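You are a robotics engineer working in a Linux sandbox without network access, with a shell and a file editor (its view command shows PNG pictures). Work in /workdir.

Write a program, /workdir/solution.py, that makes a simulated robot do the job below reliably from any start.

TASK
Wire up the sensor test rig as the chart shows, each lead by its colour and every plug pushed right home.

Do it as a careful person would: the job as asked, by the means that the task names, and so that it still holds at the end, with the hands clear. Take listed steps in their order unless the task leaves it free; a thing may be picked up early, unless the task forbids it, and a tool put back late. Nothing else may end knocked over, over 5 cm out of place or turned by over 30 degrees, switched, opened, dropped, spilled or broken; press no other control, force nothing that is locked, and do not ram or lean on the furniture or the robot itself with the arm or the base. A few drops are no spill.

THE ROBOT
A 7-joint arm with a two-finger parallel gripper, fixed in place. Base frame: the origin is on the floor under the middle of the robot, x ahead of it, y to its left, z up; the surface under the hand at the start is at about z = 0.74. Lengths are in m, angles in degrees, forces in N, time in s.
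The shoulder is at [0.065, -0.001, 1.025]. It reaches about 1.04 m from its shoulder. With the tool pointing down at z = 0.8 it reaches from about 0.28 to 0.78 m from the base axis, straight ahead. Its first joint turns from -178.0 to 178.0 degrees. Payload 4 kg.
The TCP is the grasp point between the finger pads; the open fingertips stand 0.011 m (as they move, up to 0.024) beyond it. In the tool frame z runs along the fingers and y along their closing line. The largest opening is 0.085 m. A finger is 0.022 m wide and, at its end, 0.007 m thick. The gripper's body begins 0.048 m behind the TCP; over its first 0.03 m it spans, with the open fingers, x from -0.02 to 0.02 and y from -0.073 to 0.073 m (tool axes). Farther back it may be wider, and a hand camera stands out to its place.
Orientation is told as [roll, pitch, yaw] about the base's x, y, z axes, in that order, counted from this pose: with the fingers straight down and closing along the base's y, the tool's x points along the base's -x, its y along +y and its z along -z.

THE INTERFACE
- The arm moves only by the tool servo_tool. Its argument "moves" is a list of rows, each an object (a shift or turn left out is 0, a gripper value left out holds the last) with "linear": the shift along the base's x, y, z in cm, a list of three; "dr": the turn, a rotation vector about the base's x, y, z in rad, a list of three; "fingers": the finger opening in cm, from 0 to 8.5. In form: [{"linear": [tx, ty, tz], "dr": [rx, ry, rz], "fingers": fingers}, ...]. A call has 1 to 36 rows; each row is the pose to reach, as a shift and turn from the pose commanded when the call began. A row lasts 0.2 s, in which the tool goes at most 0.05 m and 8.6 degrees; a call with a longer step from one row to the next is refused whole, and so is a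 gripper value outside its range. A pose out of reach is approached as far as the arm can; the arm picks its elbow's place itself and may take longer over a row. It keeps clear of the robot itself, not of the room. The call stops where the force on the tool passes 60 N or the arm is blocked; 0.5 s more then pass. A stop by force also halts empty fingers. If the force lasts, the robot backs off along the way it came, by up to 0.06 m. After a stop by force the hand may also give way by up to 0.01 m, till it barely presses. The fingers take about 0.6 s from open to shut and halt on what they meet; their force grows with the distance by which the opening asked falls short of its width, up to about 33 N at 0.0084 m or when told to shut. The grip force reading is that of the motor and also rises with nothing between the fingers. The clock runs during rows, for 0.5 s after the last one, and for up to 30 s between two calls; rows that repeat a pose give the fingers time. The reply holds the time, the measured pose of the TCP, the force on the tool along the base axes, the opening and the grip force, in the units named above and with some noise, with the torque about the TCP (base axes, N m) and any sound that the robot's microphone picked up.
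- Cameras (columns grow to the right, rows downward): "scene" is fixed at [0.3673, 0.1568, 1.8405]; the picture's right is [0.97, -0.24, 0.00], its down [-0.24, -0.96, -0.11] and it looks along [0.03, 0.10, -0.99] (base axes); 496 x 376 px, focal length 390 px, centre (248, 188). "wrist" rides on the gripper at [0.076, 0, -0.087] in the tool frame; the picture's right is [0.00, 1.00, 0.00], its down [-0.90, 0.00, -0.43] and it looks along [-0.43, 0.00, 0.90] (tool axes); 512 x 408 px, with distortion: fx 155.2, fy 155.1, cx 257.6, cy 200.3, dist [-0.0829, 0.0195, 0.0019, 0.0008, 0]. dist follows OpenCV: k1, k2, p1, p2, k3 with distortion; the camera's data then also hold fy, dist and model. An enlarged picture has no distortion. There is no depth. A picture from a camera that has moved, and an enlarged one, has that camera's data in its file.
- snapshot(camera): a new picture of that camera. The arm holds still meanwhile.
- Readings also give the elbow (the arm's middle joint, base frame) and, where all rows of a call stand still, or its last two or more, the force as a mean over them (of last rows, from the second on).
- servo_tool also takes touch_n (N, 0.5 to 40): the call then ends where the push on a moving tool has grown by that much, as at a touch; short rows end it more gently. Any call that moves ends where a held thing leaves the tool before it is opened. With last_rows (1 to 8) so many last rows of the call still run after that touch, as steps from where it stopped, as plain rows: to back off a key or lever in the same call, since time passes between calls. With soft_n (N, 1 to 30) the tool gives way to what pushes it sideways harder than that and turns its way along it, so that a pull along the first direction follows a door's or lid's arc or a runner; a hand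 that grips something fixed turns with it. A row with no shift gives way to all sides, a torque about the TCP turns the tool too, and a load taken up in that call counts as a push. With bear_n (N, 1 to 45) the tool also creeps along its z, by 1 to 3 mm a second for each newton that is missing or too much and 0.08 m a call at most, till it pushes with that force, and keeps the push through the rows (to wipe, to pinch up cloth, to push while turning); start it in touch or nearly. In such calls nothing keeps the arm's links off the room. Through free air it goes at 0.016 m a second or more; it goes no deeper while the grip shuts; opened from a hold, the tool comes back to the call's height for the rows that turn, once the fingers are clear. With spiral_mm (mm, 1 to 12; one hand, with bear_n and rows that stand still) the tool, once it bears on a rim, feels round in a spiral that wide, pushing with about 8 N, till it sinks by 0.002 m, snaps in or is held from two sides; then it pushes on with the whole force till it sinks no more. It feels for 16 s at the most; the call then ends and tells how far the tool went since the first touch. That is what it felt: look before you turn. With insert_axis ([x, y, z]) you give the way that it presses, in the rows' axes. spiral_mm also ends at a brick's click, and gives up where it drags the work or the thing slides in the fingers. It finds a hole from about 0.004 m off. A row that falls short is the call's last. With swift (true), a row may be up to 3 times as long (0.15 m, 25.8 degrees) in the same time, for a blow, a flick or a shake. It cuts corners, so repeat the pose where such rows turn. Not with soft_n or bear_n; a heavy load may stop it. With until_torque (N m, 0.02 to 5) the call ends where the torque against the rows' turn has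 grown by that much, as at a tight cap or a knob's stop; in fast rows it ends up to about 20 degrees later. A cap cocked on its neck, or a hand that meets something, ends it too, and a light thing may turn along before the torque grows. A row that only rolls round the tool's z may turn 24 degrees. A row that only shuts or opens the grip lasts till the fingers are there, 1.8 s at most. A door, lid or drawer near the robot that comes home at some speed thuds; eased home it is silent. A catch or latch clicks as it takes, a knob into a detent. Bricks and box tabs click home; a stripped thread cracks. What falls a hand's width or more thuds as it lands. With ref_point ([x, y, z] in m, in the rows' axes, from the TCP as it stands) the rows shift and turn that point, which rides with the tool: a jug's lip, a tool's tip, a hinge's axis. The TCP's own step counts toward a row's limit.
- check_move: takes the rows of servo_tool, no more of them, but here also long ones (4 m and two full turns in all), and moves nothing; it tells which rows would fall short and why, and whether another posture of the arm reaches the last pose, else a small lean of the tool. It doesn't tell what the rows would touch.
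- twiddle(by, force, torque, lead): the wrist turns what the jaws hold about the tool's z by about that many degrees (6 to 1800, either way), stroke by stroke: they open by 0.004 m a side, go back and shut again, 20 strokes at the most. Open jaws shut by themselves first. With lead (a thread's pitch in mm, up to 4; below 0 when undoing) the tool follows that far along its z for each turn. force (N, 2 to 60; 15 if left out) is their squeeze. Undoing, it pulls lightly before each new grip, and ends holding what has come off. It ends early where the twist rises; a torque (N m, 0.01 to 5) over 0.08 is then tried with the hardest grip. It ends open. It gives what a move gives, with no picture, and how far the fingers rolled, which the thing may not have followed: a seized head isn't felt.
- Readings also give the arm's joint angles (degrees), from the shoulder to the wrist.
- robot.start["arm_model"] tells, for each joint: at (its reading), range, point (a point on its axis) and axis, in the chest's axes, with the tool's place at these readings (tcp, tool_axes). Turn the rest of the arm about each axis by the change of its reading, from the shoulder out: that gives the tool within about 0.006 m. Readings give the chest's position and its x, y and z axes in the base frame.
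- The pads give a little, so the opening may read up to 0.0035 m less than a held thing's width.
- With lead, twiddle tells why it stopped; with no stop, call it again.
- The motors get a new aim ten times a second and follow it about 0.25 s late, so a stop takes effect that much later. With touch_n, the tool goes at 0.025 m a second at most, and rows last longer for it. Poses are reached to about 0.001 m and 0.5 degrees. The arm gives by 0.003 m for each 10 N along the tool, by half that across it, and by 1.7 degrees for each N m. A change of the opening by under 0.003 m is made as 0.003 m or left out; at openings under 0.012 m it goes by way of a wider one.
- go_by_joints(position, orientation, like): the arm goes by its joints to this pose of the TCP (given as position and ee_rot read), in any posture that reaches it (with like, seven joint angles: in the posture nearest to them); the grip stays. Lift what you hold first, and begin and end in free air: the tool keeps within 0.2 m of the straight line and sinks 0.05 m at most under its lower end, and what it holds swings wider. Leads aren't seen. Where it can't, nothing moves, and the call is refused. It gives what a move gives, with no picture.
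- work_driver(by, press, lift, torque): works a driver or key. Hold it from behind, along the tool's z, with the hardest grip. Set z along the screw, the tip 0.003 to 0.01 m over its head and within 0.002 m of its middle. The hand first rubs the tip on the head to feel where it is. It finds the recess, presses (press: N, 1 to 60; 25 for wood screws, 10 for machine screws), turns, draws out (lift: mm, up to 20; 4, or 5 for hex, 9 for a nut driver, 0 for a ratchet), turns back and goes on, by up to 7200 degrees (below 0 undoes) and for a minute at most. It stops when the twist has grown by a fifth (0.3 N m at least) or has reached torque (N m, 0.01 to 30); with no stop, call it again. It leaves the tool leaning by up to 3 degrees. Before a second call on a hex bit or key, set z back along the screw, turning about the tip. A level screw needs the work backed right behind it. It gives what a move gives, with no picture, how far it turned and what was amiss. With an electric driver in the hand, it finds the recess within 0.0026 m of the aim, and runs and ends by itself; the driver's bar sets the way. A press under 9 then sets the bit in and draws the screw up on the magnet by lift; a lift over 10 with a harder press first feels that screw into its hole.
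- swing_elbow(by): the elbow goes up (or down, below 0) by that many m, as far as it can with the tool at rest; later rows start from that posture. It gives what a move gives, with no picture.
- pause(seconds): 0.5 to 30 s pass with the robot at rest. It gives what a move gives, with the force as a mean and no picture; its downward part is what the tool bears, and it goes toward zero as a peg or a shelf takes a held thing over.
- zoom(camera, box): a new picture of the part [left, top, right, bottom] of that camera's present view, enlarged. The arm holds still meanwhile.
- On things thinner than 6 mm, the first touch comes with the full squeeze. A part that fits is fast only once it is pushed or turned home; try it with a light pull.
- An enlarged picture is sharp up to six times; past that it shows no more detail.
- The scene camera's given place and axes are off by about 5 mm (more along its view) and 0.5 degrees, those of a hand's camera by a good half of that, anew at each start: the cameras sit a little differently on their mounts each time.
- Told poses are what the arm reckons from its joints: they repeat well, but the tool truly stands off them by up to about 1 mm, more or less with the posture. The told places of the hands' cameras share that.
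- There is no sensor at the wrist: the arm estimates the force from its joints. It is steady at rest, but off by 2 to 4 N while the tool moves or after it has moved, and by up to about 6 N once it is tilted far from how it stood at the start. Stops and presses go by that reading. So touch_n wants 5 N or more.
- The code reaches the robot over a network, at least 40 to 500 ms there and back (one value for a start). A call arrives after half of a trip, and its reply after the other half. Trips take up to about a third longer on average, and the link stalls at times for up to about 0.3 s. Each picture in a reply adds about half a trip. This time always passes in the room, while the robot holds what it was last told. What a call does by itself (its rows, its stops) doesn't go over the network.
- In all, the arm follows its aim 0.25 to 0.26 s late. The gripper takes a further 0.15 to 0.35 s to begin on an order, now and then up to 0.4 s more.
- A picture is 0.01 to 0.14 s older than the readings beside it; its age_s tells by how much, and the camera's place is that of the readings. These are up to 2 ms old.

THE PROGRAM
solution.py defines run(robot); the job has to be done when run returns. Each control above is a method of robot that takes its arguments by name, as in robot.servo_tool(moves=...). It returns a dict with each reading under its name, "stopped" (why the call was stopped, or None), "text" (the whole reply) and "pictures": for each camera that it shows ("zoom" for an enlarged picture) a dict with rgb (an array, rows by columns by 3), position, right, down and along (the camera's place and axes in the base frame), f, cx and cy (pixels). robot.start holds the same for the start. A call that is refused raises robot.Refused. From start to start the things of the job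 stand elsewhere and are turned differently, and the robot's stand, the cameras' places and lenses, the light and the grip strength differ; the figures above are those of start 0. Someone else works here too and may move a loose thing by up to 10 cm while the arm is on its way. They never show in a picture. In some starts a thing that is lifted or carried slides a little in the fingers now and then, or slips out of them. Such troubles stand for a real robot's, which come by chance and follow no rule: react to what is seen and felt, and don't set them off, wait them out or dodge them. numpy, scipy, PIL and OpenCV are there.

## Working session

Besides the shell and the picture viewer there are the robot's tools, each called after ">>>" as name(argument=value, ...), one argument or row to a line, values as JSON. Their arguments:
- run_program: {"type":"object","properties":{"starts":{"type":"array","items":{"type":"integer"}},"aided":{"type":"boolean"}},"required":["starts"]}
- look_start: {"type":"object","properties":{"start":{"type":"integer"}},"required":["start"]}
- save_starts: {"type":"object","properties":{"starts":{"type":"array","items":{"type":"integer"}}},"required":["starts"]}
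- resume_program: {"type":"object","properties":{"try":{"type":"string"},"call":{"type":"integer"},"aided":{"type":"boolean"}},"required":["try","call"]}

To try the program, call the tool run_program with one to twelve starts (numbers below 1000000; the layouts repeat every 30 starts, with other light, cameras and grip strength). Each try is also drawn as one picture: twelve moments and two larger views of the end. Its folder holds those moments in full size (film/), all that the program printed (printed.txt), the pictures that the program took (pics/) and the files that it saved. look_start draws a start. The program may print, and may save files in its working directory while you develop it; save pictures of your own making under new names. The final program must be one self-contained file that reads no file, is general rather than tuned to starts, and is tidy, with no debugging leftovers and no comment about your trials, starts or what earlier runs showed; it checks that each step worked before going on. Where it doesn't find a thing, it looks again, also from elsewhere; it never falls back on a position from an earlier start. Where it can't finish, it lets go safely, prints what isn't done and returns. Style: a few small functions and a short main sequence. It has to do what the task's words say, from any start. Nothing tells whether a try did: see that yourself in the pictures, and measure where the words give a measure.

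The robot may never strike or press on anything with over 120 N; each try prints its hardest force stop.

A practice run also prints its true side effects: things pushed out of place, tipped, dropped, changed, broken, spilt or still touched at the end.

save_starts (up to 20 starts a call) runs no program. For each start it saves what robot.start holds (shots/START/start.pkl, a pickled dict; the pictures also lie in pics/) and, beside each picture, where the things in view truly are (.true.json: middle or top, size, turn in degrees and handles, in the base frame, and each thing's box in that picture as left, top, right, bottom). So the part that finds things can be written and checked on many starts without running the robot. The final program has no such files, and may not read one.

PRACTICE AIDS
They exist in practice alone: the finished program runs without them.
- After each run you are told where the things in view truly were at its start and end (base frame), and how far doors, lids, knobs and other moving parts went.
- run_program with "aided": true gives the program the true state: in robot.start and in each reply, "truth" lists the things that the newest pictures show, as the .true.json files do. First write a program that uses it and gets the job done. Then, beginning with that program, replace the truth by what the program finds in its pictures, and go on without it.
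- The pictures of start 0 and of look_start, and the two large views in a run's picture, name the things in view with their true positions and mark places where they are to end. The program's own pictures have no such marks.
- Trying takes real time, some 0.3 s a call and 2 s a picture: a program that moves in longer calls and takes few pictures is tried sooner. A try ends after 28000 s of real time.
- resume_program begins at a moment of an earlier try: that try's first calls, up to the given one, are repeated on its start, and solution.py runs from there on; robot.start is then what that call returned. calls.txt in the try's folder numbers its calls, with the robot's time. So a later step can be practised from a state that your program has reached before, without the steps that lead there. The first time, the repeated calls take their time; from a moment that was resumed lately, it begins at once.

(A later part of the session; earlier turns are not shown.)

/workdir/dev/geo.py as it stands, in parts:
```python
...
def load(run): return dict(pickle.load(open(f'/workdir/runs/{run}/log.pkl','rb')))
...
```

>>> run_program(
  starts=[120,121,122,123,124,126,127,128,133,136,138],
)

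```text
start 120: the program ran to its end; ended at 1584 s after 642 calls; force stops 0; side effects: none; picture: runs/039_start120/film.png
truly, at the start (base frame, m): blue lead middle [0.509, 0.111, 0.743]; blue plug middle [0.502, 0.235, 0.744], turned -21.0 degrees; blue plug middle [0.598, 0.197, 0.744], turned -21.0 degrees; yellow lead middle [0.141, 0.551, 0.743]; yellow plug middle [0.222, 0.648, 0.746], turned -64.0 degrees; yellow plug middle [0.267, 0.554, 0.746], turned -64.0 degrees; green lead middle [0.37, 0.298, 0.743]; green plug middle [0.434, 0.414, 0.746], turned -60.0 degrees; green plug middle [0.486, 0.324, 0.746], turned -60.0 degrees; white lead middle [0.207, 0.362, 0.743]; white plug middle [0.292, 0.452, 0.744], turned -68.0 degrees; white plug middle [0.331, 0.356, 0.744], turned -68.0 degrees; red lead middle [0.694, 0.014, 0.743]; red plug middle [0.691, 0.138, 0.745], turned -23.0 degrees; red plug middle [0.786, 0.098, 0.745], turned -23.0 degrees; wiring chart middle [0.677, 0.603, 0.873], turned -29.0 degrees
truly, at the end (base frame, m): blue lead middle [0.292, 0.44, 0.763]; blue plug middle [0.294, 0.584, 0.782], turned -45.0 degrees; blue plug middle [0.436, 0.443, 0.782], turned -45.0 degrees; yellow lead middle [0.341, 0.386, 0.758]; yellow plug middle [0.367, 0.515, 0.782], turned -45.0 degrees; yellow plug middle [0.466, 0.416, 0.782], turned -45.0 degrees; green lead middle [0.48, 0.249, 0.76]; green plug middle [0.494, 0.388, 0.781], turned -45.0 degrees; green plug middle [0.608, 0.275, 0.782], turned -45.0 degrees; white lead middle [0.517, 0.214, 0.763]; white plug middle [0.521, 0.358, 0.782], turned -45.0 degrees; white plug middle [0.661, 0.218, 0.782], turned -45.0 degrees; red lead middle [0.567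, 0.174, 0.763]; red plug middle [0.549, 0.329, 0.781], turned -45.0 degrees; red plug middle [0.722, 0.156, 0.781], turned -45.0 degrees; parcel tape roll middle [0.99, -0.099, 0.764], turned 135.0 degrees
All ten plugs are home.

start 121: the program ran to its end; ended at 1608 s after 631 calls; force stops 0; side effects: none; picture: runs/039_start121/film.png
truly, at the start (base frame, m): blue lead middle [0.532, 0.064, 0.743]; blue plug middle [0.526, 0.188, 0.744], turned -22.0 degrees; blue plug middle [0.623, 0.149, 0.744], turned -22.0 degrees; yellow lead middle [0.297, 0.344, 0.743]; yellow plug middle [0.336, 0.464, 0.746], turned -42.0 degrees; yellow plug middle [0.413, 0.394, 0.746], turned -42.0 degrees; green lead middle [0.433, 0.236, 0.743]; green plug middle [0.497, 0.345, 0.746], turned -55.0 degrees; green plug middle [0.557, 0.26, 0.746], turned -55.0 degrees; white lead middle [0.316, 0.196, 0.742]; white plug middle [0.37, 0.308, 0.744], turned -50.0 degrees; white plug middle [0.436, 0.228, 0.745], turned -50.0 degrees; red lead middle [0.664, -0.026, 0.743]; red plug middle [0.704, 0.092, 0.745], turned -43.0 degrees; red plug middle [0.78, 0.021, 0.745], turned -43.0 degrees
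truly, at the end (base frame, m): blue lead middle [0.328, 0.405, 0.763]; blue plug middle [0.329, 0.549, 0.782], turned -45.0 degrees; blue plug middle [0.471, 0.407, 0.782], turned -45.0 degrees; yellow lead middle [0.372, 0.354, 0.76]; yellow plug middle [0.402, 0.48, 0.781], turned -45.0 degrees; yellow plug middle [0.501, 0.381, 0.781], turned -45.0 degrees; green lead middle [0.508, 0.22, 0.76]; green plug middle [0.529, 0.353, 0.781], turned -45.0 degrees; green plug middle [0.643, 0.24, 0.782], turned -45.0 degrees; white lead middle [0.552, 0.179, 0.762]; white plug middle [0.556, 0.323, 0.782], turned -45.0 degrees; white plug middle [0.696, 0.182, 0.782], turned -45.0 degrees; red lead middle [0.603, 0.139, 0.764]; red plug middle [0.584, 0.294, 0.783], turned -44.0 degrees; red plug middle [0.757, 0.121, 0.782], turned -45.0 degrees; parcel tape roll middle [1.025, -0.134, 0.764], turned 135.0 degrees
All ten plugs are home.

start 122: the program ran to its end; ended at 2162 s after 807 calls; force stops 0; side effects: none; picture: runs/039_start122/film.png
truly, at the start (base frame, m): blue lead middle [0.383, 0.146, 0.743]; blue plug middle [0.487, 0.215, 0.745], turned -80.0 degrees; blue plug middle [0.503, 0.11, 0.744], turned -82.0 degrees; yellow lead middle [0.15, 0.35, 0.742]; yellow plug middle [0.239, 0.44, 0.746], turned -69.0 degrees; yellow plug middle [0.276, 0.343, 0.746], turned -69.0 degrees; green lead middle [0.448, 0.176, 0.745]; green plug middle [0.467, 0.299, 0.746], turned -35.0 degrees; green plug middle [0.558, 0.244, 0.746], turned -35.0 degrees; white lead middle [0.415, 0.256, 0.743]; white plug middle [0.476, 0.364, 0.744], turned -54.0 degrees; white plug middle [0.537, 0.28, 0.744], turned -54.0 degrees; red lead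 middle [0.684, -0.03, 0.743]; red plug middle [0.761, 0.068, 0.745], turned -63.0 degrees; red plug middle [0.808, -0.025, 0.745], turned -63.0 degrees
truly, at the end (base frame, m): blue lead middle [0.363, 0.37, 0.761]; blue plug middle [0.365, 0.513, 0.782], turned -45.0 degrees; blue plug middle [0.506, 0.372, 0.782], turned -45.0 degrees; yellow lead middle [0.407, 0.319, 0.761]; yellow plug middle [0.438, 0.445, 0.781], turned -45.0 degrees; yellow plug middle [0.537, 0.346, 0.782], turned -45.0 degrees; green lead middle [0.542, 0.186, 0.761]; green plug middle [0.565, 0.317, 0.782], turned -45.0 degrees; green plug middle [0.678, 0.204, 0.782], turned -45.0 degrees; white lead middle [0.588, 0.144, 0.763]; white plug middle [0.591, 0.287, 0.782], turned -45.0 degrees; white plug middle [0.731, 0.147, 0.782], turned -45.0 degrees; red lead middle [0.638, 0.105, 0.761]; red plug middle [0.62, 0.259, 0.782], turned -45.0 degrees; red plug middle [0.793, 0.086, 0.782], turned -45.0 degrees; parcel tape roll middle [1.061, -0.17, 0.764], turned 135.0 degrees
All ten plugs are home.

start 123: the program ran to its end; ended at 1944 s after 755 calls; force stops 0; side effects: none; picture: runs/039_start123/film.png
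truly, at the start (base frame, m): blue lead middle [0.312, -0.34, 0.743]; blue plug middle [0.431, -0.301, 0.744], turned -95.0 degrees; blue plug middle [0.418, -0.406, 0.744], turned -97.0 degrees; yellow lead middle [0.341, 0.109, 0.743]; yellow plug middle [0.457, 0.16, 0.746], turned -91.0 degrees; yellow plug middle [0.455, 0.056, 0.746], turned -91.0 degrees; green lead middle [0.362, -0.292, 0.744]; green plug middle [0.467, -0.248, 0.746], turned -81.0 degrees; green plug middle [0.483, -0.35, 0.746], turned -81.0 degrees; white lead middle [0.342, -0.016, 0.743]; white plug middle [0.464, 0.006, 0.744], turned -105.0 degrees; white plug middle [0.438, -0.095, 0.744], turned -105.0 degrees; red lead middle [0.335, -0.441, 0.745]; red plug middle [0.416, -0.329, 0.748], turned -55.0 degrees; red plug middle [0.452, -0.448, 0.745], turned -60.0 degrees
truly, at the end (base frame, m): blue lead middle [0.418, 0.006, 0.762]; blue plug middle [0.521, 0.105, 0.782], turned -90.0 degrees; blue plug middle [0.521, -0.095, 0.782], turned -90.0 degrees; yellow lead middle [0.414, -0.076, 0.759]; yellow plug middle [0.524, 0.005, 0.782], turned -90.0 degrees; yellow plug middle [0.524, -0.135, 0.782], turned -90.0 degrees; green lead middle [0.418, -0.237, 0.76]; green plug middle [0.524, -0.175, 0.782], turned -90.0 degrees; green plug middle [0.524, -0.335, 0.782], turned -90.0 degrees; white lead middle [0.418, -0.315, 0.759]; white plug middle [0.521, -0.215, 0.782], turned -90.0 degrees; white plug middle [0.521, -0.413, 0.782], turned -90.0 degrees; red lead middle [0.425, -0.377, 0.763]; red plug middle [0.521, -0.255, 0.782], turned -90.0 degrees; red plug middle [0.521, -0.5, 0.782], turned -90.0 degrees; parcel tape roll middle [0.53, -0.87, 0.764], turned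 90.0 degrees
All ten plugs are home.

start 124: the program ran to its end; ended at 1787 s after 625 calls; force stops 0; side effects: none; picture: runs/039_start124/film.png
truly, at the start (base frame, m): blue lead middle [0.606, 0.066, 0.744]; blue plug middle [0.597, 0.189, 0.744], turned -20.0 degrees; blue plug middle [0.694, 0.153, 0.744], turned -20.0 degrees; yellow lead middle [0.321, 0.426, 0.743]; yellow plug middle [0.384, 0.523, 0.746], turned -48.0 degrees; yellow plug middle [0.453, 0.446, 0.746], turned -48.0 degrees; green lead middle [0.473, 0.192, 0.743]; green plug middle [0.514, 0.311, 0.746], turned -43.0 degrees; green plug middle [0.59, 0.24, 0.746], turned -43.0 degrees; white lead middle [0.317, 0.317, 0.743]; white plug middle [0.412, 0.398, 0.744], turned -74.0 degrees; white plug middle [0.44, 0.298, 0.744], turned -74.0 degrees; red lead middle [0.606, -0.035, 0.742]; red plug middle [0.607, 0.09, 0.745], turned -25.0 degrees; red plug middle [0.701, 0.045, 0.745], turned -26.0 degrees
truly, at the end (base frame, m): blue lead middle [0.397, 0.405, 0.764]; blue plug middle [0.4, 0.549, 0.782], turned -45.0 degrees; blue plug middle [0.542, 0.407, 0.782], turned -45.0 degrees; yellow lead middle [0.435, 0.363, 0.76]; yellow plug middle [0.473, 0.48, 0.781], turned -45.0 degrees; yellow plug middle [0.572, 0.381, 0.781], turned -45.0 degrees; green lead middle [0.581, 0.217, 0.76]; green plug middle [0.6, 0.353, 0.781], turned -45.0 degrees; green plug middle [0.714, 0.239, 0.781], turned -45.0 degrees; white lead middle [0.623, 0.179, 0.763]; white plug middle [0.627, 0.322, 0.782], turned -45.0 degrees; white plug middle [0.767, 0.182, 0.782], turned -45.0 degrees; red lead middle [0.674, 0.14, 0.76]; red plug middle [0.655,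 0.294, 0.782], turned -45.0 degrees; red plug middle [0.828, 0.121, 0.781], turned -45.0 degrees; parcel tape roll middle [1.096, -0.134, 0.764], turned 135.0 degrees
All ten plugs are home.

start 126: the program ran to its end; ended at 1909 s after 664 calls; force stops 0; side effects: none; picture: runs/039_start126/film.png
truly, at the start (base frame, m): blue lead middle [0.4, 0.214, 0.743]; blue plug middle [0.463, 0.321, 0.744], turned -55.0 degrees; blue plug middle [0.523, 0.235, 0.744], turned -55.0 degrees; yellow lead middle [0.274, 0.384, 0.744]; yellow plug middle [0.29, 0.504, 0.746], turned -40.0 degrees; yellow plug middle [0.384, 0.454, 0.746], turned -30.0 degrees; green lead middle [0.469, 0.172, 0.744]; green plug middle [0.512, 0.291, 0.746], turned -44.0 degrees; green plug middle [0.587, 0.218, 0.746], turned -44.0 degrees; white lead middle [0.279, 0.365, 0.743]; white plug middle [0.336, 0.475, 0.744], turned -46.0 degrees; white plug middle [0.4, 0.393, 0.744], turned -50.0 degrees; red lead middle [0.632, -0.002, 0.743]; red plug middle [0.657, 0.12, 0.745], turned -36.0 degrees; red plug middle [0.741, 0.058, 0.745], turned -36.0 degrees
truly, at the end (base frame, m): blue lead middle [0.292, 0.441, 0.762]; blue plug middle [0.294, 0.584, 0.782], turned -45.0 degrees; blue plug middle [0.435, 0.443, 0.782], turned -45.0 degrees; yellow lead middle [0.341, 0.388, 0.758]; yellow plug middle [0.367, 0.516, 0.782], turned -45.0 degrees; yellow plug middle [0.466, 0.416, 0.782], turned -45.0 degrees; green lead middle [0.476, 0.253, 0.76]; green plug middle [0.494, 0.388, 0.782], turned -45.0 degrees; green plug middle [0.608, 0.275, 0.782], turned -45.0 degrees; white lead middle [0.517, 0.215, 0.762]; white plug middle [0.521, 0.358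, 0.782], turned -45.0 degrees; white plug middle [0.661, 0.218, 0.782], turned -45.0 degrees; red lead middle [0.568, 0.174, 0.765]; red plug middle [0.549, 0.329, 0.783], turned -44.0 degrees; red plug middle [0.722, 0.156, 0.782], turned -45.0 degrees; parcel tape roll middle [0.99, -0.099, 0.764], turned 135.0 degrees
All ten plugs are home.

start 127: the program ran to its end; ended at 1836 s after 630 calls; force stops 0; side effects: none; picture: runs/039_start127/film.png
truly, at the start (base frame, m): blue lead middle [0.436, 0.139, 0.743]; blue plug middle [0.514, 0.246, 0.744], turned -64.0 degrees; blue plug middle [0.55, 0.145, 0.744], turned -49.0 degrees; yellow lead middle [0.205, 0.368, 0.743]; yellow plug middle [0.269, 0.476, 0.746], turned -55.0 degrees; yellow plug middle [0.329, 0.391, 0.746], turned -55.0 degrees; green lead middle [0.415, 0.146, 0.744]; green plug middle [0.469, 0.259, 0.746], turned -50.0 degrees; green plug middle [0.537, 0.18, 0.746], turned -51.0 degrees; white lead middle [0.298, 0.274, 0.743]; white plug middle [0.379, 0.369, 0.744], turned -65.0 degrees; white plug middle [0.423, 0.274, 0.744], turned -65.0 degrees; red lead middle [0.678, -0.087, 0.743]; red plug middle [0.644, 0.033, 0.745], turned -9.0 degrees; red plug middle [0.747, 0.017, 0.745], turned -9.0 degrees
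truly, at the end (base frame, m): blue lead middle [0.327, 0.334, 0.763]; blue plug middle [0.329, 0.478, 0.782], turned -45.0 degrees; blue plug middle [0.471, 0.337, 0.782], turned -45.0 degrees; yellow lead middle [0.375, 0.28, 0.76]; yellow plug middle [0.402, 0.41, 0.782], turned -45.0 degrees; yellow plug middle [0.501, 0.311, 0.781], turned -45.0 degrees; green lead middle [0.507, 0.15, 0.76]; green plug middle [0.529, 0.282, 0.781], turned -45.0 degrees; green plug middle [0.643, 0.169, 0.781], turned -45.0 degrees; white lead middle [0.551, 0.11, 0.763]; white plug middle [0.556, 0.252, 0.782], turned -45.0 degrees; white plug middle [0.696, 0.112, 0.782], turned -45.0 degrees; red lead middle [0.603, 0.069, 0.761]; red plug middle [0.584, 0.223, 0.781], turned -45.0 degrees; red plug middle [0.757, 0.05, 0.781], turned -45.0 degrees; parcel tape roll middle [1.025, -0.205, 0.764], turned 135.0 degrees
All ten plugs are home.

start 128: the program ran to its end; ended at 1559 s after 644 calls; force stops 0; side effects: none; picture: runs/039_start128/film.png
truly, at the start (base frame, m): blue lead middle [0.421, 0.171, 0.745]; blue plug middle [0.428, 0.301, 0.744], turned -24.0 degrees; blue plug middle [0.524, 0.236, 0.745], turned -26.0 degrees; yellow lead middle [0.225, 0.289, 0.743]; yellow plug middle [0.195, 0.411, 0.746], turned -11.0 degrees; yellow plug middle [0.297, 0.392, 0.746], turned -10.0 degrees; green lead middle [0.356, 0.215, 0.743]; green plug middle [0.407, 0.33, 0.746], turned -46.0 degrees; green plug middle [0.477, 0.252, 0.746], turned -48.0 degrees; white lead middle [0.3, 0.36, 0.743]; white plug middle [0.327, 0.481, 0.744], turned -38.0 degrees; white plug middle [0.41, 0.418, 0.744], turned -38.0 degrees; red lead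 middle [0.524, 0.13, 0.743]; red plug middle [0.607, 0.222, 0.745], turned -67.0 degrees; red plug middle [0.649, 0.127, 0.745], turned -66.0 degrees
truly, at the end (base frame, m): blue lead middle [0.292, 0.441, 0.761]; blue plug middle [0.294, 0.584, 0.782], turned -45.0 degrees; blue plug middle [0.435, 0.443, 0.782], turned -45.0 degrees; yellow lead middle [0.336, 0.389, 0.761]; yellow plug middle [0.367, 0.516, 0.782], turned -45.0 degrees; yellow plug middle [0.466, 0.417, 0.782], turned -45.0 degrees; green lead middle [0.472, 0.257, 0.76]; green plug middle [0.494, 0.388, 0.782], turned -45.0 degrees; green plug middle [0.607, 0.275, 0.782], turned -45.0 degrees; white lead middle [0.516, 0.215, 0.762]; white plug middle [0.52, 0.358, 0.782], turned -45.0 degrees; white plug middle [0.66, 0.218, 0.781], turned -45.0 degrees; red lead middle [0.567, 0.176, 0.762]; red plug middle [0.549, 0.33, 0.782], turned -45.0 degrees; red plug middle [0.722, 0.157, 0.782], turned -45.0 degrees; wiring chart middle [0.721, 0.49, 0.873], turned -45.0 degrees
All ten plugs are home.

start 133: the program ran to its end; ended at 1911 s after 674 calls; force stops 0; side effects: none; picture: runs/039_start133/film.png
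truly, at the start (base frame, m): blue lead middle [0.464, -0.001, 0.744]; blue plug middle [0.466, 0.121, 0.745], turned -28.0 degrees; blue plug middle [0.561, 0.08, 0.744], turned -26.0 degrees; yellow lead middle [0.234, 0.354, 0.743]; yellow plug middle [0.329, 0.437, 0.746], turned -73.0 degrees; yellow plug middle [0.359, 0.338, 0.746], turned -73.0 degrees; green lead middle [0.438, 0.095, 0.743]; green plug middle [0.486, 0.208, 0.746], turned -50.0 degrees; green plug middle [0.557, 0.14, 0.746], turned -43.0 degrees; white lead middle [0.464, 0.144, 0.743]; white plug middle [0.467, 0.27, 0.744], turned -31.0 degrees; white plug middle [0.561, 0.219, 0.744], turned -23.0 degrees; red lead middle [0.593, -0.017, 0.743]; red plug middle [0.65, 0.094, 0.745], turned -52.0 degrees; red plug middle [0.714, 0.012, 0.745], turned -52.0 degrees
truly, at the end (base frame, m): blue lead middle [0.362, 0.299, 0.763]; blue plug middle [0.506, 0.301, 0.782], turned -45.0 degrees; yellow lead middle [0.41, 0.245, 0.76]; yellow plug middle [0.437, 0.374, 0.781], turned -45.0 degrees; yellow plug middle [0.537, 0.275, 0.782], turned -45.0 degrees; green lead middle [0.543, 0.115, 0.76]; green plug middle [0.565, 0.247, 0.782], turned -45.0 degrees; green plug middle [0.678, 0.134, 0.782], turned -45.0 degrees; white lead middle [0.588, 0.073, 0.762]; white plug middle [0.591, 0.216, 0.782], turned -45.0 degrees; white plug middle [0.731, 0.076, 0.782], turned -45.0 degrees; red lead middle [0.639, 0.034, 0.762]; red plug middle [0.62, 0.188, 0.782], turned -45.0 degrees; red plug middle [0.793, 0.015, 0.782], turned -45.0 degrees; red log book middle [1.092, 0.152, 0.749], turned -53.0 degrees; parcel tape roll middle [1.061, -0.24, 0.764], turned 135.0 degrees
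All ten plugs are home.

start 136: the program ran to its end; ended at 1890 s after 657 calls; force stops 0; side effects: none; picture: runs/039_start136/film.png
truly, at the start (base frame, m): blue lead middle [0.521, 0.01, 0.743]; blue plug middle [0.564, 0.126, 0.744], turned -45.0 degrees; blue plug middle [0.637, 0.053, 0.744], turned -45.0 degrees; yellow lead middle [0.189, 0.327, 0.743]; yellow plug middle [0.246, 0.44, 0.746], turned -51.0 degrees; yellow plug middle [0.311, 0.359, 0.746], turned -51.0 degrees; green lead middle [0.377, 0.144, 0.743]; green plug middle [0.424, 0.261, 0.746], turned -46.0 degrees; green plug middle [0.495, 0.185, 0.746], turned -46.0 degrees; white lead middle [0.281, 0.124, 0.742]; white plug middle [0.321, 0.243, 0.744], turned -43.0 degrees; white plug middle [0.395, 0.17, 0.744], turned -42.0 degrees; red lead middle [0.643, -0.121, 0.743]; red plug middle [0.649, 0.003, 0.745], turned -28.0 degrees; red plug middle [0.741, -0.045, 0.745], turned -28.0 degrees
truly, at the end (base frame, m): blue lead middle [0.327, 0.334, 0.764]; blue plug middle [0.329, 0.478, 0.782], turned -45.0 degrees; blue plug middle [0.471, 0.336, 0.782], turned -45.0 degrees; yellow lead middle [0.372, 0.283, 0.761]; yellow plug middle [0.402, 0.41, 0.782], turned -45.0 degrees; yellow plug middle [0.501, 0.311, 0.782], turned -45.0 degrees; green lead middle [0.509, 0.148, 0.761]; green plug middle [0.529, 0.282, 0.782], turned -45.0 degrees; green plug middle [0.643, 0.169, 0.782], turned -45.0 degrees; white lead middle [0.552, 0.109, 0.761]; white plug middle [0.556, 0.252, 0.782], turned -45.0 degrees; white plug middle [0.696, 0.112, 0.782], turned -45.0 degrees; red lead middle [0.603, 0.069, 0.761]; red plug middle [0.584, 0.223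, 0.782], turned -45.0 degrees; red plug middle [0.758, 0.05, 0.782], turned -45.0 degrees; parcel tape roll middle [1.025, -0.205, 0.764], turned 135.0 degrees
All ten plugs are home.

start 138: the program ran to its end; ended at 1837 s after 696 calls; force stops 0; side effects: none; picture: runs/039_start138/film.png
truly, at the start (base frame, m): blue lead middle [0.488, 0.044, 0.744]; blue plug middle [0.531, 0.16, 0.745], turned -44.0 degrees; blue plug middle [0.605, 0.087, 0.744], turned -46.0 degrees; yellow lead middle [0.348, 0.277, 0.743]; yellow plug middle [0.352, 0.403, 0.746], turned -26.0 degrees; yellow plug middle [0.445, 0.357, 0.746], turned -26.0 degrees; green lead middle [0.484, 0.152, 0.743]; green plug middle [0.54, 0.266, 0.746], turned -51.0 degrees; green plug middle [0.606, 0.185, 0.746], turned -50.0 degrees; white lead middle [0.457, 0.177, 0.744]; white plug middle [0.481, 0.299, 0.744], turned -38.0 degrees; white plug middle [0.566, 0.238, 0.744], turned -37.0 degrees; red lead middle [0.594, -0.082, 0.742]; red plug middle [0.688, 0.0, 0.745], turned -74.0 degrees; red plug middle [0.717, -0.1, 0.745], turned -74.0 degrees
truly, at the end (base frame, m): blue lead middle [0.398, 0.334, 0.764]; blue plug middle [0.4, 0.478, 0.782], turned -45.0 degrees; blue plug middle [0.542, 0.337, 0.782], turned -45.0 degrees; yellow lead middle [0.445, 0.281, 0.761]; yellow plug middle [0.473, 0.409, 0.782], turned -45.0 degrees; yellow plug middle [0.572, 0.31, 0.782], turned -45.0 degrees; green lead middle [0.579, 0.149, 0.761]; green plug middle [0.6, 0.282, 0.782], turned -45.0 degrees; green plug middle [0.714, 0.169, 0.782], turned -45.0 degrees; white lead middle [0.623, 0.109, 0.763]; white plug middle [0.627, 0.252, 0.782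], turned -45.0 degrees; white plug middle [0.767, 0.112, 0.782], turned -45.0 degrees; red lead middle [0.673, 0.069, 0.765]; red plug middle [0.655, 0.223, 0.782], turned -45.0 degrees; red plug middle [0.828, 0.05, 0.782], turned -45.0 degrees; parcel tape roll middle [1.096, -0.205, 0.764], turned 135.0 degrees
All ten plugs are home.
```

```bash
cd /workdir; ls runs/039_start133 runs/039_start133/film; ls runs/039_start133/pics | tail -8; for s in 120 121 122 123 124 126 127 128 133 136 138; do echo "== $s"; cat runs/039_start$s/printed.txt; done; head -12 runs/039_start122/calls.txt
```

```text
runs/039_start133:
calls.txt
film
film.png
pics
printed.txt
solution.py

runs/039_start133/film:
00_0s.png
01_55s.png
02_116s.png
03_198s.png
04_318s.png
05_464s.png
06_638s.png
07_909s.png
08_1254s.png
09_1469s.png
10_1720s.png
11_1911s.png
688_zoom.json
688_zoom.png
705_zoom.json
705_zoom.png
708_zoom.json
708_zoom.png
727_zoom.json
727_zoom.png
== 120
All ten plugs are home.
== 121
All ten plugs are home.
== 122
All ten plugs are home.
== 123
All ten plugs are home.
== 124
All ten plugs are home.
== 126
All ten plugs are home.
== 127
All ten plugs are home.
== 128
All ten plugs are home.
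== 133
All ten plugs are home.
== 136
All ten plugs are home.
== 138
All ten plugs are home.
1 0.1 s snapshot
2 2.7 s servo_tool
3 19.0 s go_by_joints
4 20.2 s servo_tool
5 20.2 s snapshot
6 22.6 s servo_tool
7 22.6 s zoom
8 23.7 s servo_tool
9 26.1 s servo_tool
10 26.1 s zoom
11 27.2 s servo_tool
12 28.4 s servo_tool
```

View /workdir/runs/039_start133/film.png

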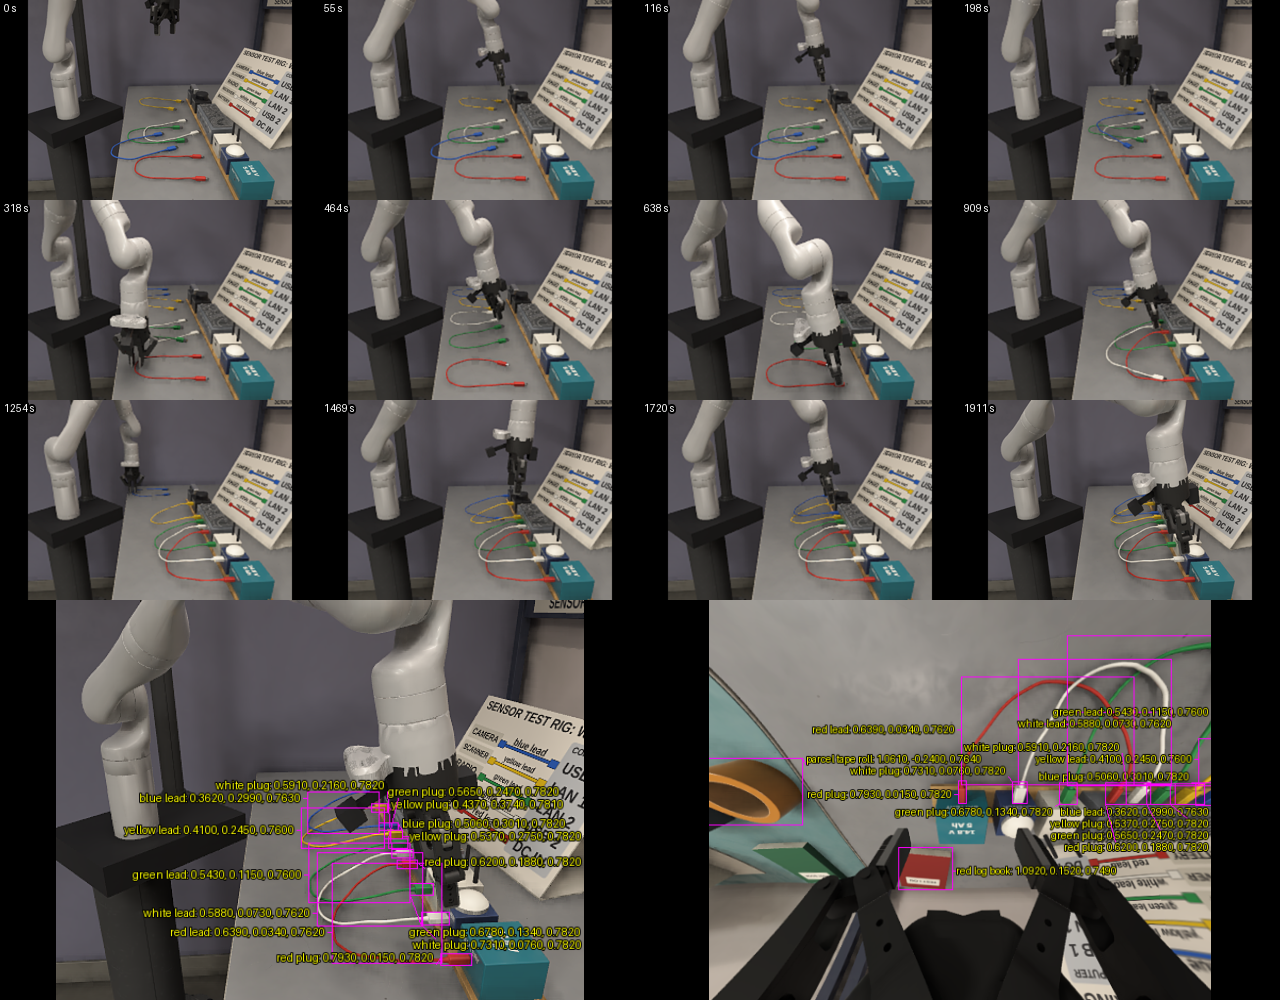

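```bash
cd /workdir; python3 - <<'E'
import glob, cv2, numpy as np, os, json
rows=[]
for s in (133,121,126):
    fs=sorted(glob.glob(f'runs/039_start{s}/pics/*_zoom.png'), key=lambda p:int(os.path.basename(p).split('_')[0]))
    print(s,len(fs),[os.path.basename(f) for f in fs[-12:]])
    ims=[]
    for f in fs[-12:]:
        im=cv2.resize(cv2.imread(f),(400,300))
        j=json.load(open(f.replace('.png','.json')))
        cv2.putText(im,f"{s} {os.path.basename(f)[:3]}",(5,18),0,0.6,(0,255,255),2)
        ims.append(im)
    sheet=np.vstack([np.hstack(ims[i:i+4]) for i in (0,4,8)])
    cv2.imwrite(f'dev/end_{s}.png',sheet)
E
for s in 120 121 122 123 124 126 127 128 133 136 138; do echo "$s: $(awk '{print $4}' runs/039_start$s/calls.txt | sort | uniq -c | tr '\n' ' ')"; done; grep -h -v -E "^[0-9]+ [0-9.]+ s [a-z_]+$" runs/039_start1*/calls.txt | head -20; cmp solution.py runs/039_start133/solution.py && echo same
```

```text
133 133 ['608_zoom.png', '625_zoom.png', '628_zoom.png', '644_zoom.png', '647_zoom.png', '665_zoom.png', '668_zoom.png', '685_zoom.png', '688_zoom.png', '705_zoom.png', '708_zoom.png', '727_zoom.png']
121 126 ['561_zoom.png', '578_zoom.png', '581_zoom.png', '598_zoom.png', '601_zoom.png', '618_zoom.png', '621_zoom.png', '637_zoom.png', '640_zoom.png', '657_zoom.png', '660_zoom.png', '678_zoom.png']
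126 133 ['597_zoom.png', '615_zoom.png', '620_zoom.png', '637_zoom.png', '640_zoom.png', '657_zoom.png', '660_zoom.png', '676_zoom.png', '679_zoom.png', '695_zoom.png', '698_zoom.png', '716_zoom.png']
120:      35 go_by_joints     477 servo_tool       2 snapshot     128 zoom 
121:      35 go_by_joints     468 servo_tool       2 snapshot     126 zoom 
122:      54 go_by_joints     586 servo_tool       2 snapshot     165 zoom 
123:      46 go_by_joints     555 servo_tool       2 snapshot     152 zoom 
124:      36 go_by_joints     461 servo_tool       2 snapshot     126 zoom 
126:      35 go_by_joints     494 servo_tool       2 snapshot     133 zoom 
127:      35 go_by_joints     469 servo_tool       2 snapshot     124 zoom 
128:      36 go_by_joints     476 servo_tool       2 snapshot     130 zoom 
133:      41 go_by_joints     498 servo_tool       2 snapshot     133 zoom 
136:      41 go_by_joints     484 servo_tool       2 snapshot     130 zoom 
138:      43 go_by_joints     511 servo_tool       2 snapshot     140 zoom 
same
```

View /workdir/dev/end_133.png

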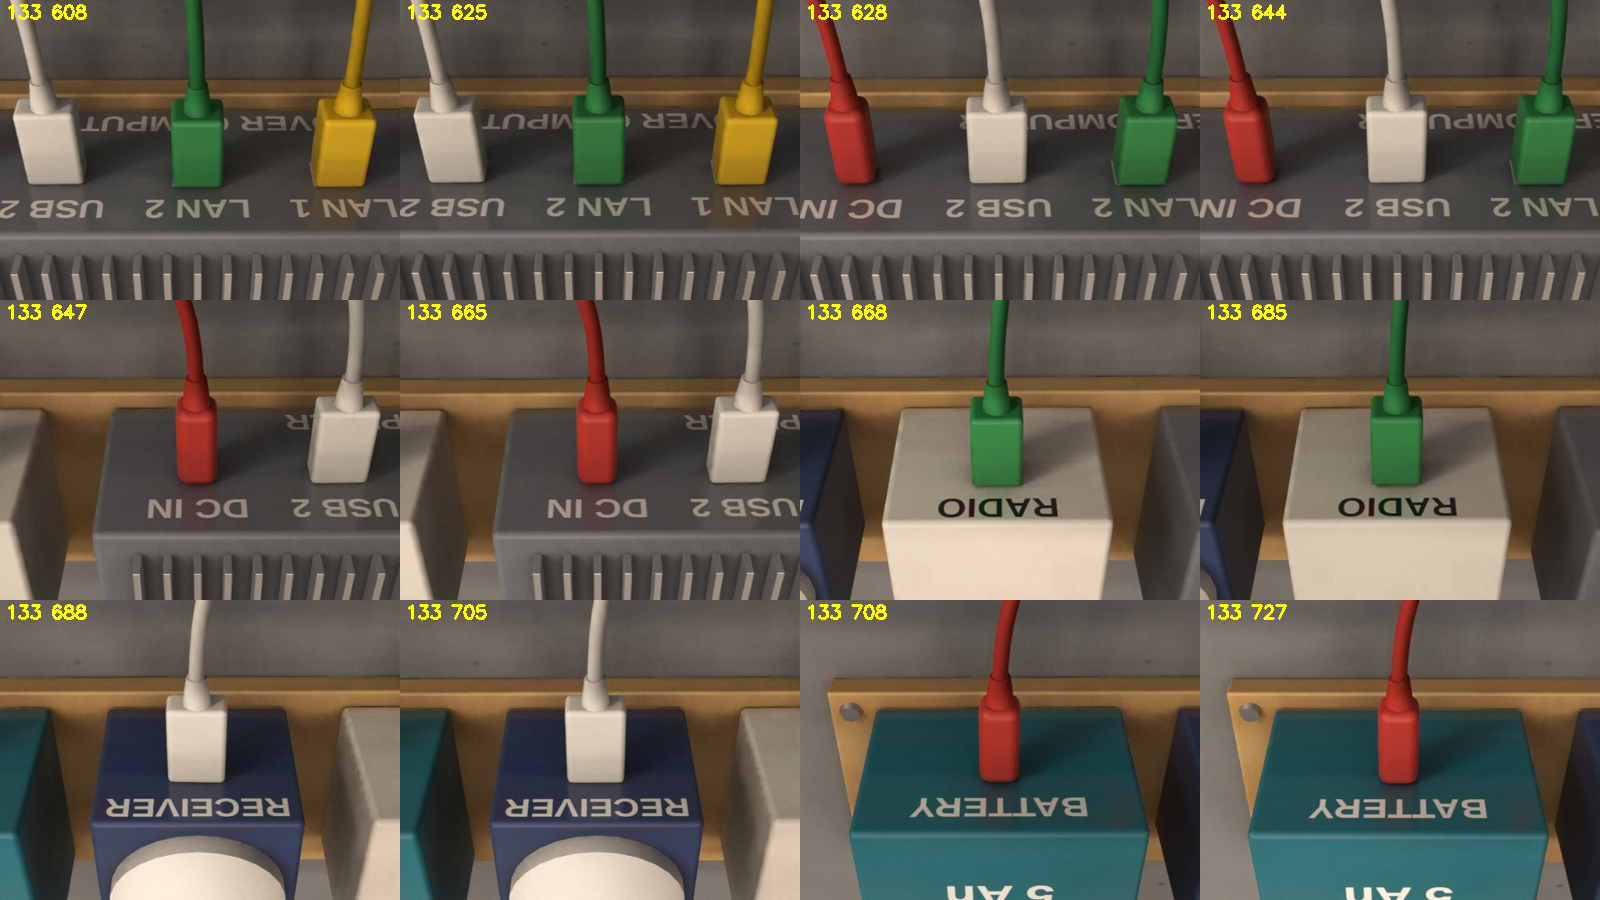

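View /workdir/runs/039_start122/film.png

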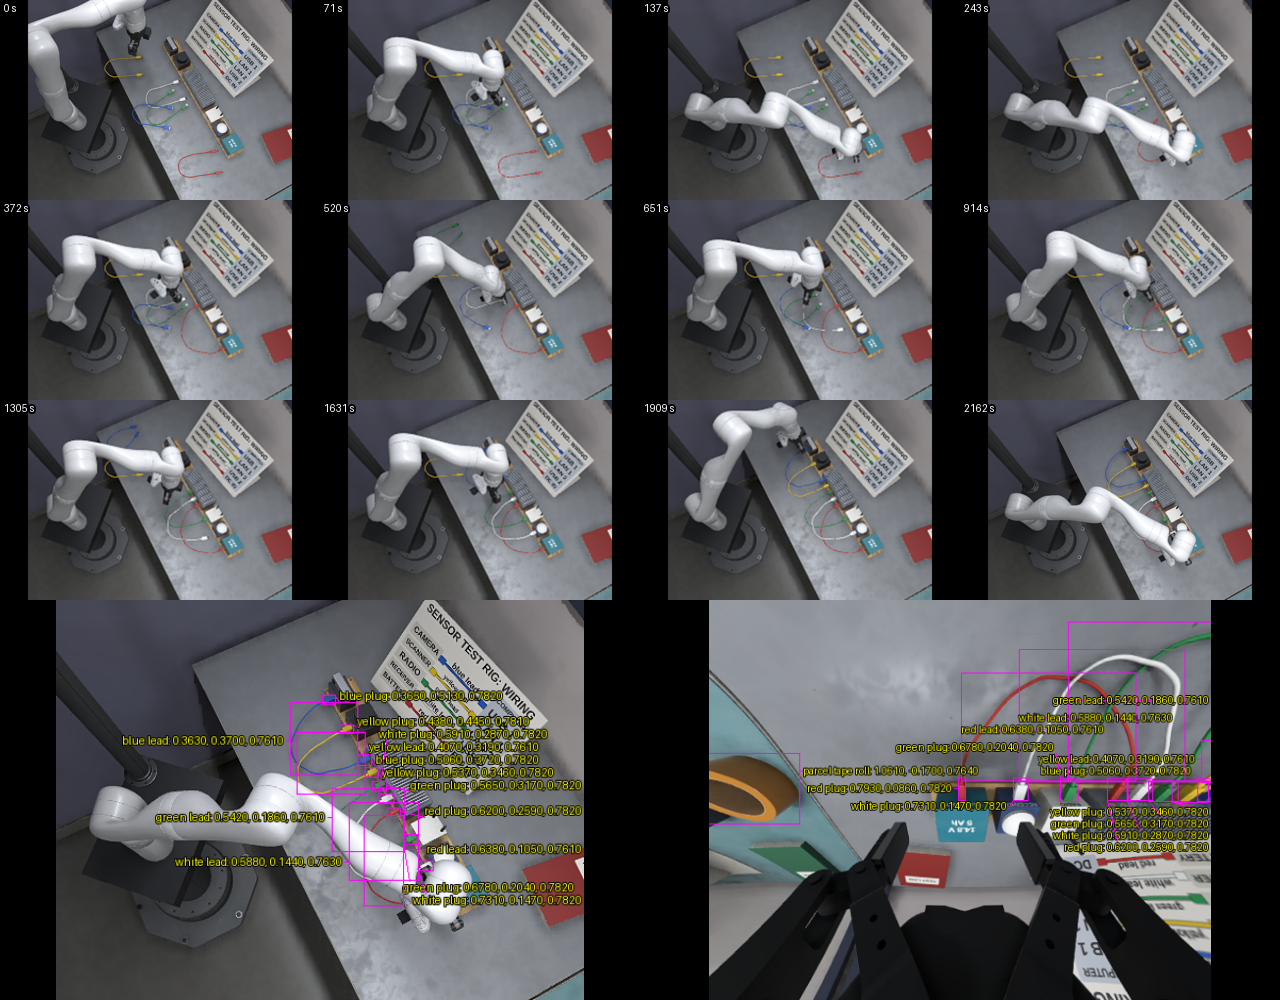

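```bash
cd /workdir; python3 - <<'E'
import glob, cv2, numpy as np, os
def zooms(s):
    return sorted(glob.glob(f'runs/039_start{s}/pics/*_zoom.png'), key=lambda p:int(os.path.basename(p).split('_')[0]))
def sheet(fs,w,h,n,out):
    ims=[]
    for f in fs:
        im=cv2.resize(cv2.imread(f),(w,h),interpolation=cv2.INTER_AREA)
        cv2.putText(im,f.split('start')[1][:3]+' '+os.path.basename(f)[:3],(3,12),0,0.42,(0,255,255),1)
        ims.append(im)
    while len(ims)%n: ims.append(np.zeros((h,w,3),np.uint8))
    cv2.imwrite(out,np.vstack([np.hstack(ims[i:i+n]) for i in range(0,len(ims),n)]))
f=zooms(133)
sheet(f[-21:-13]+zooms(121)[-8:-6]+zooms(126)[-8:-6],400,300,4,'dev/end_133b.png')
for s in (122,123,138):
    sheet(zooms(s)[:-20],150,112,13,f'dev/all_{s}.png')
E
```

```text
(no output)
```

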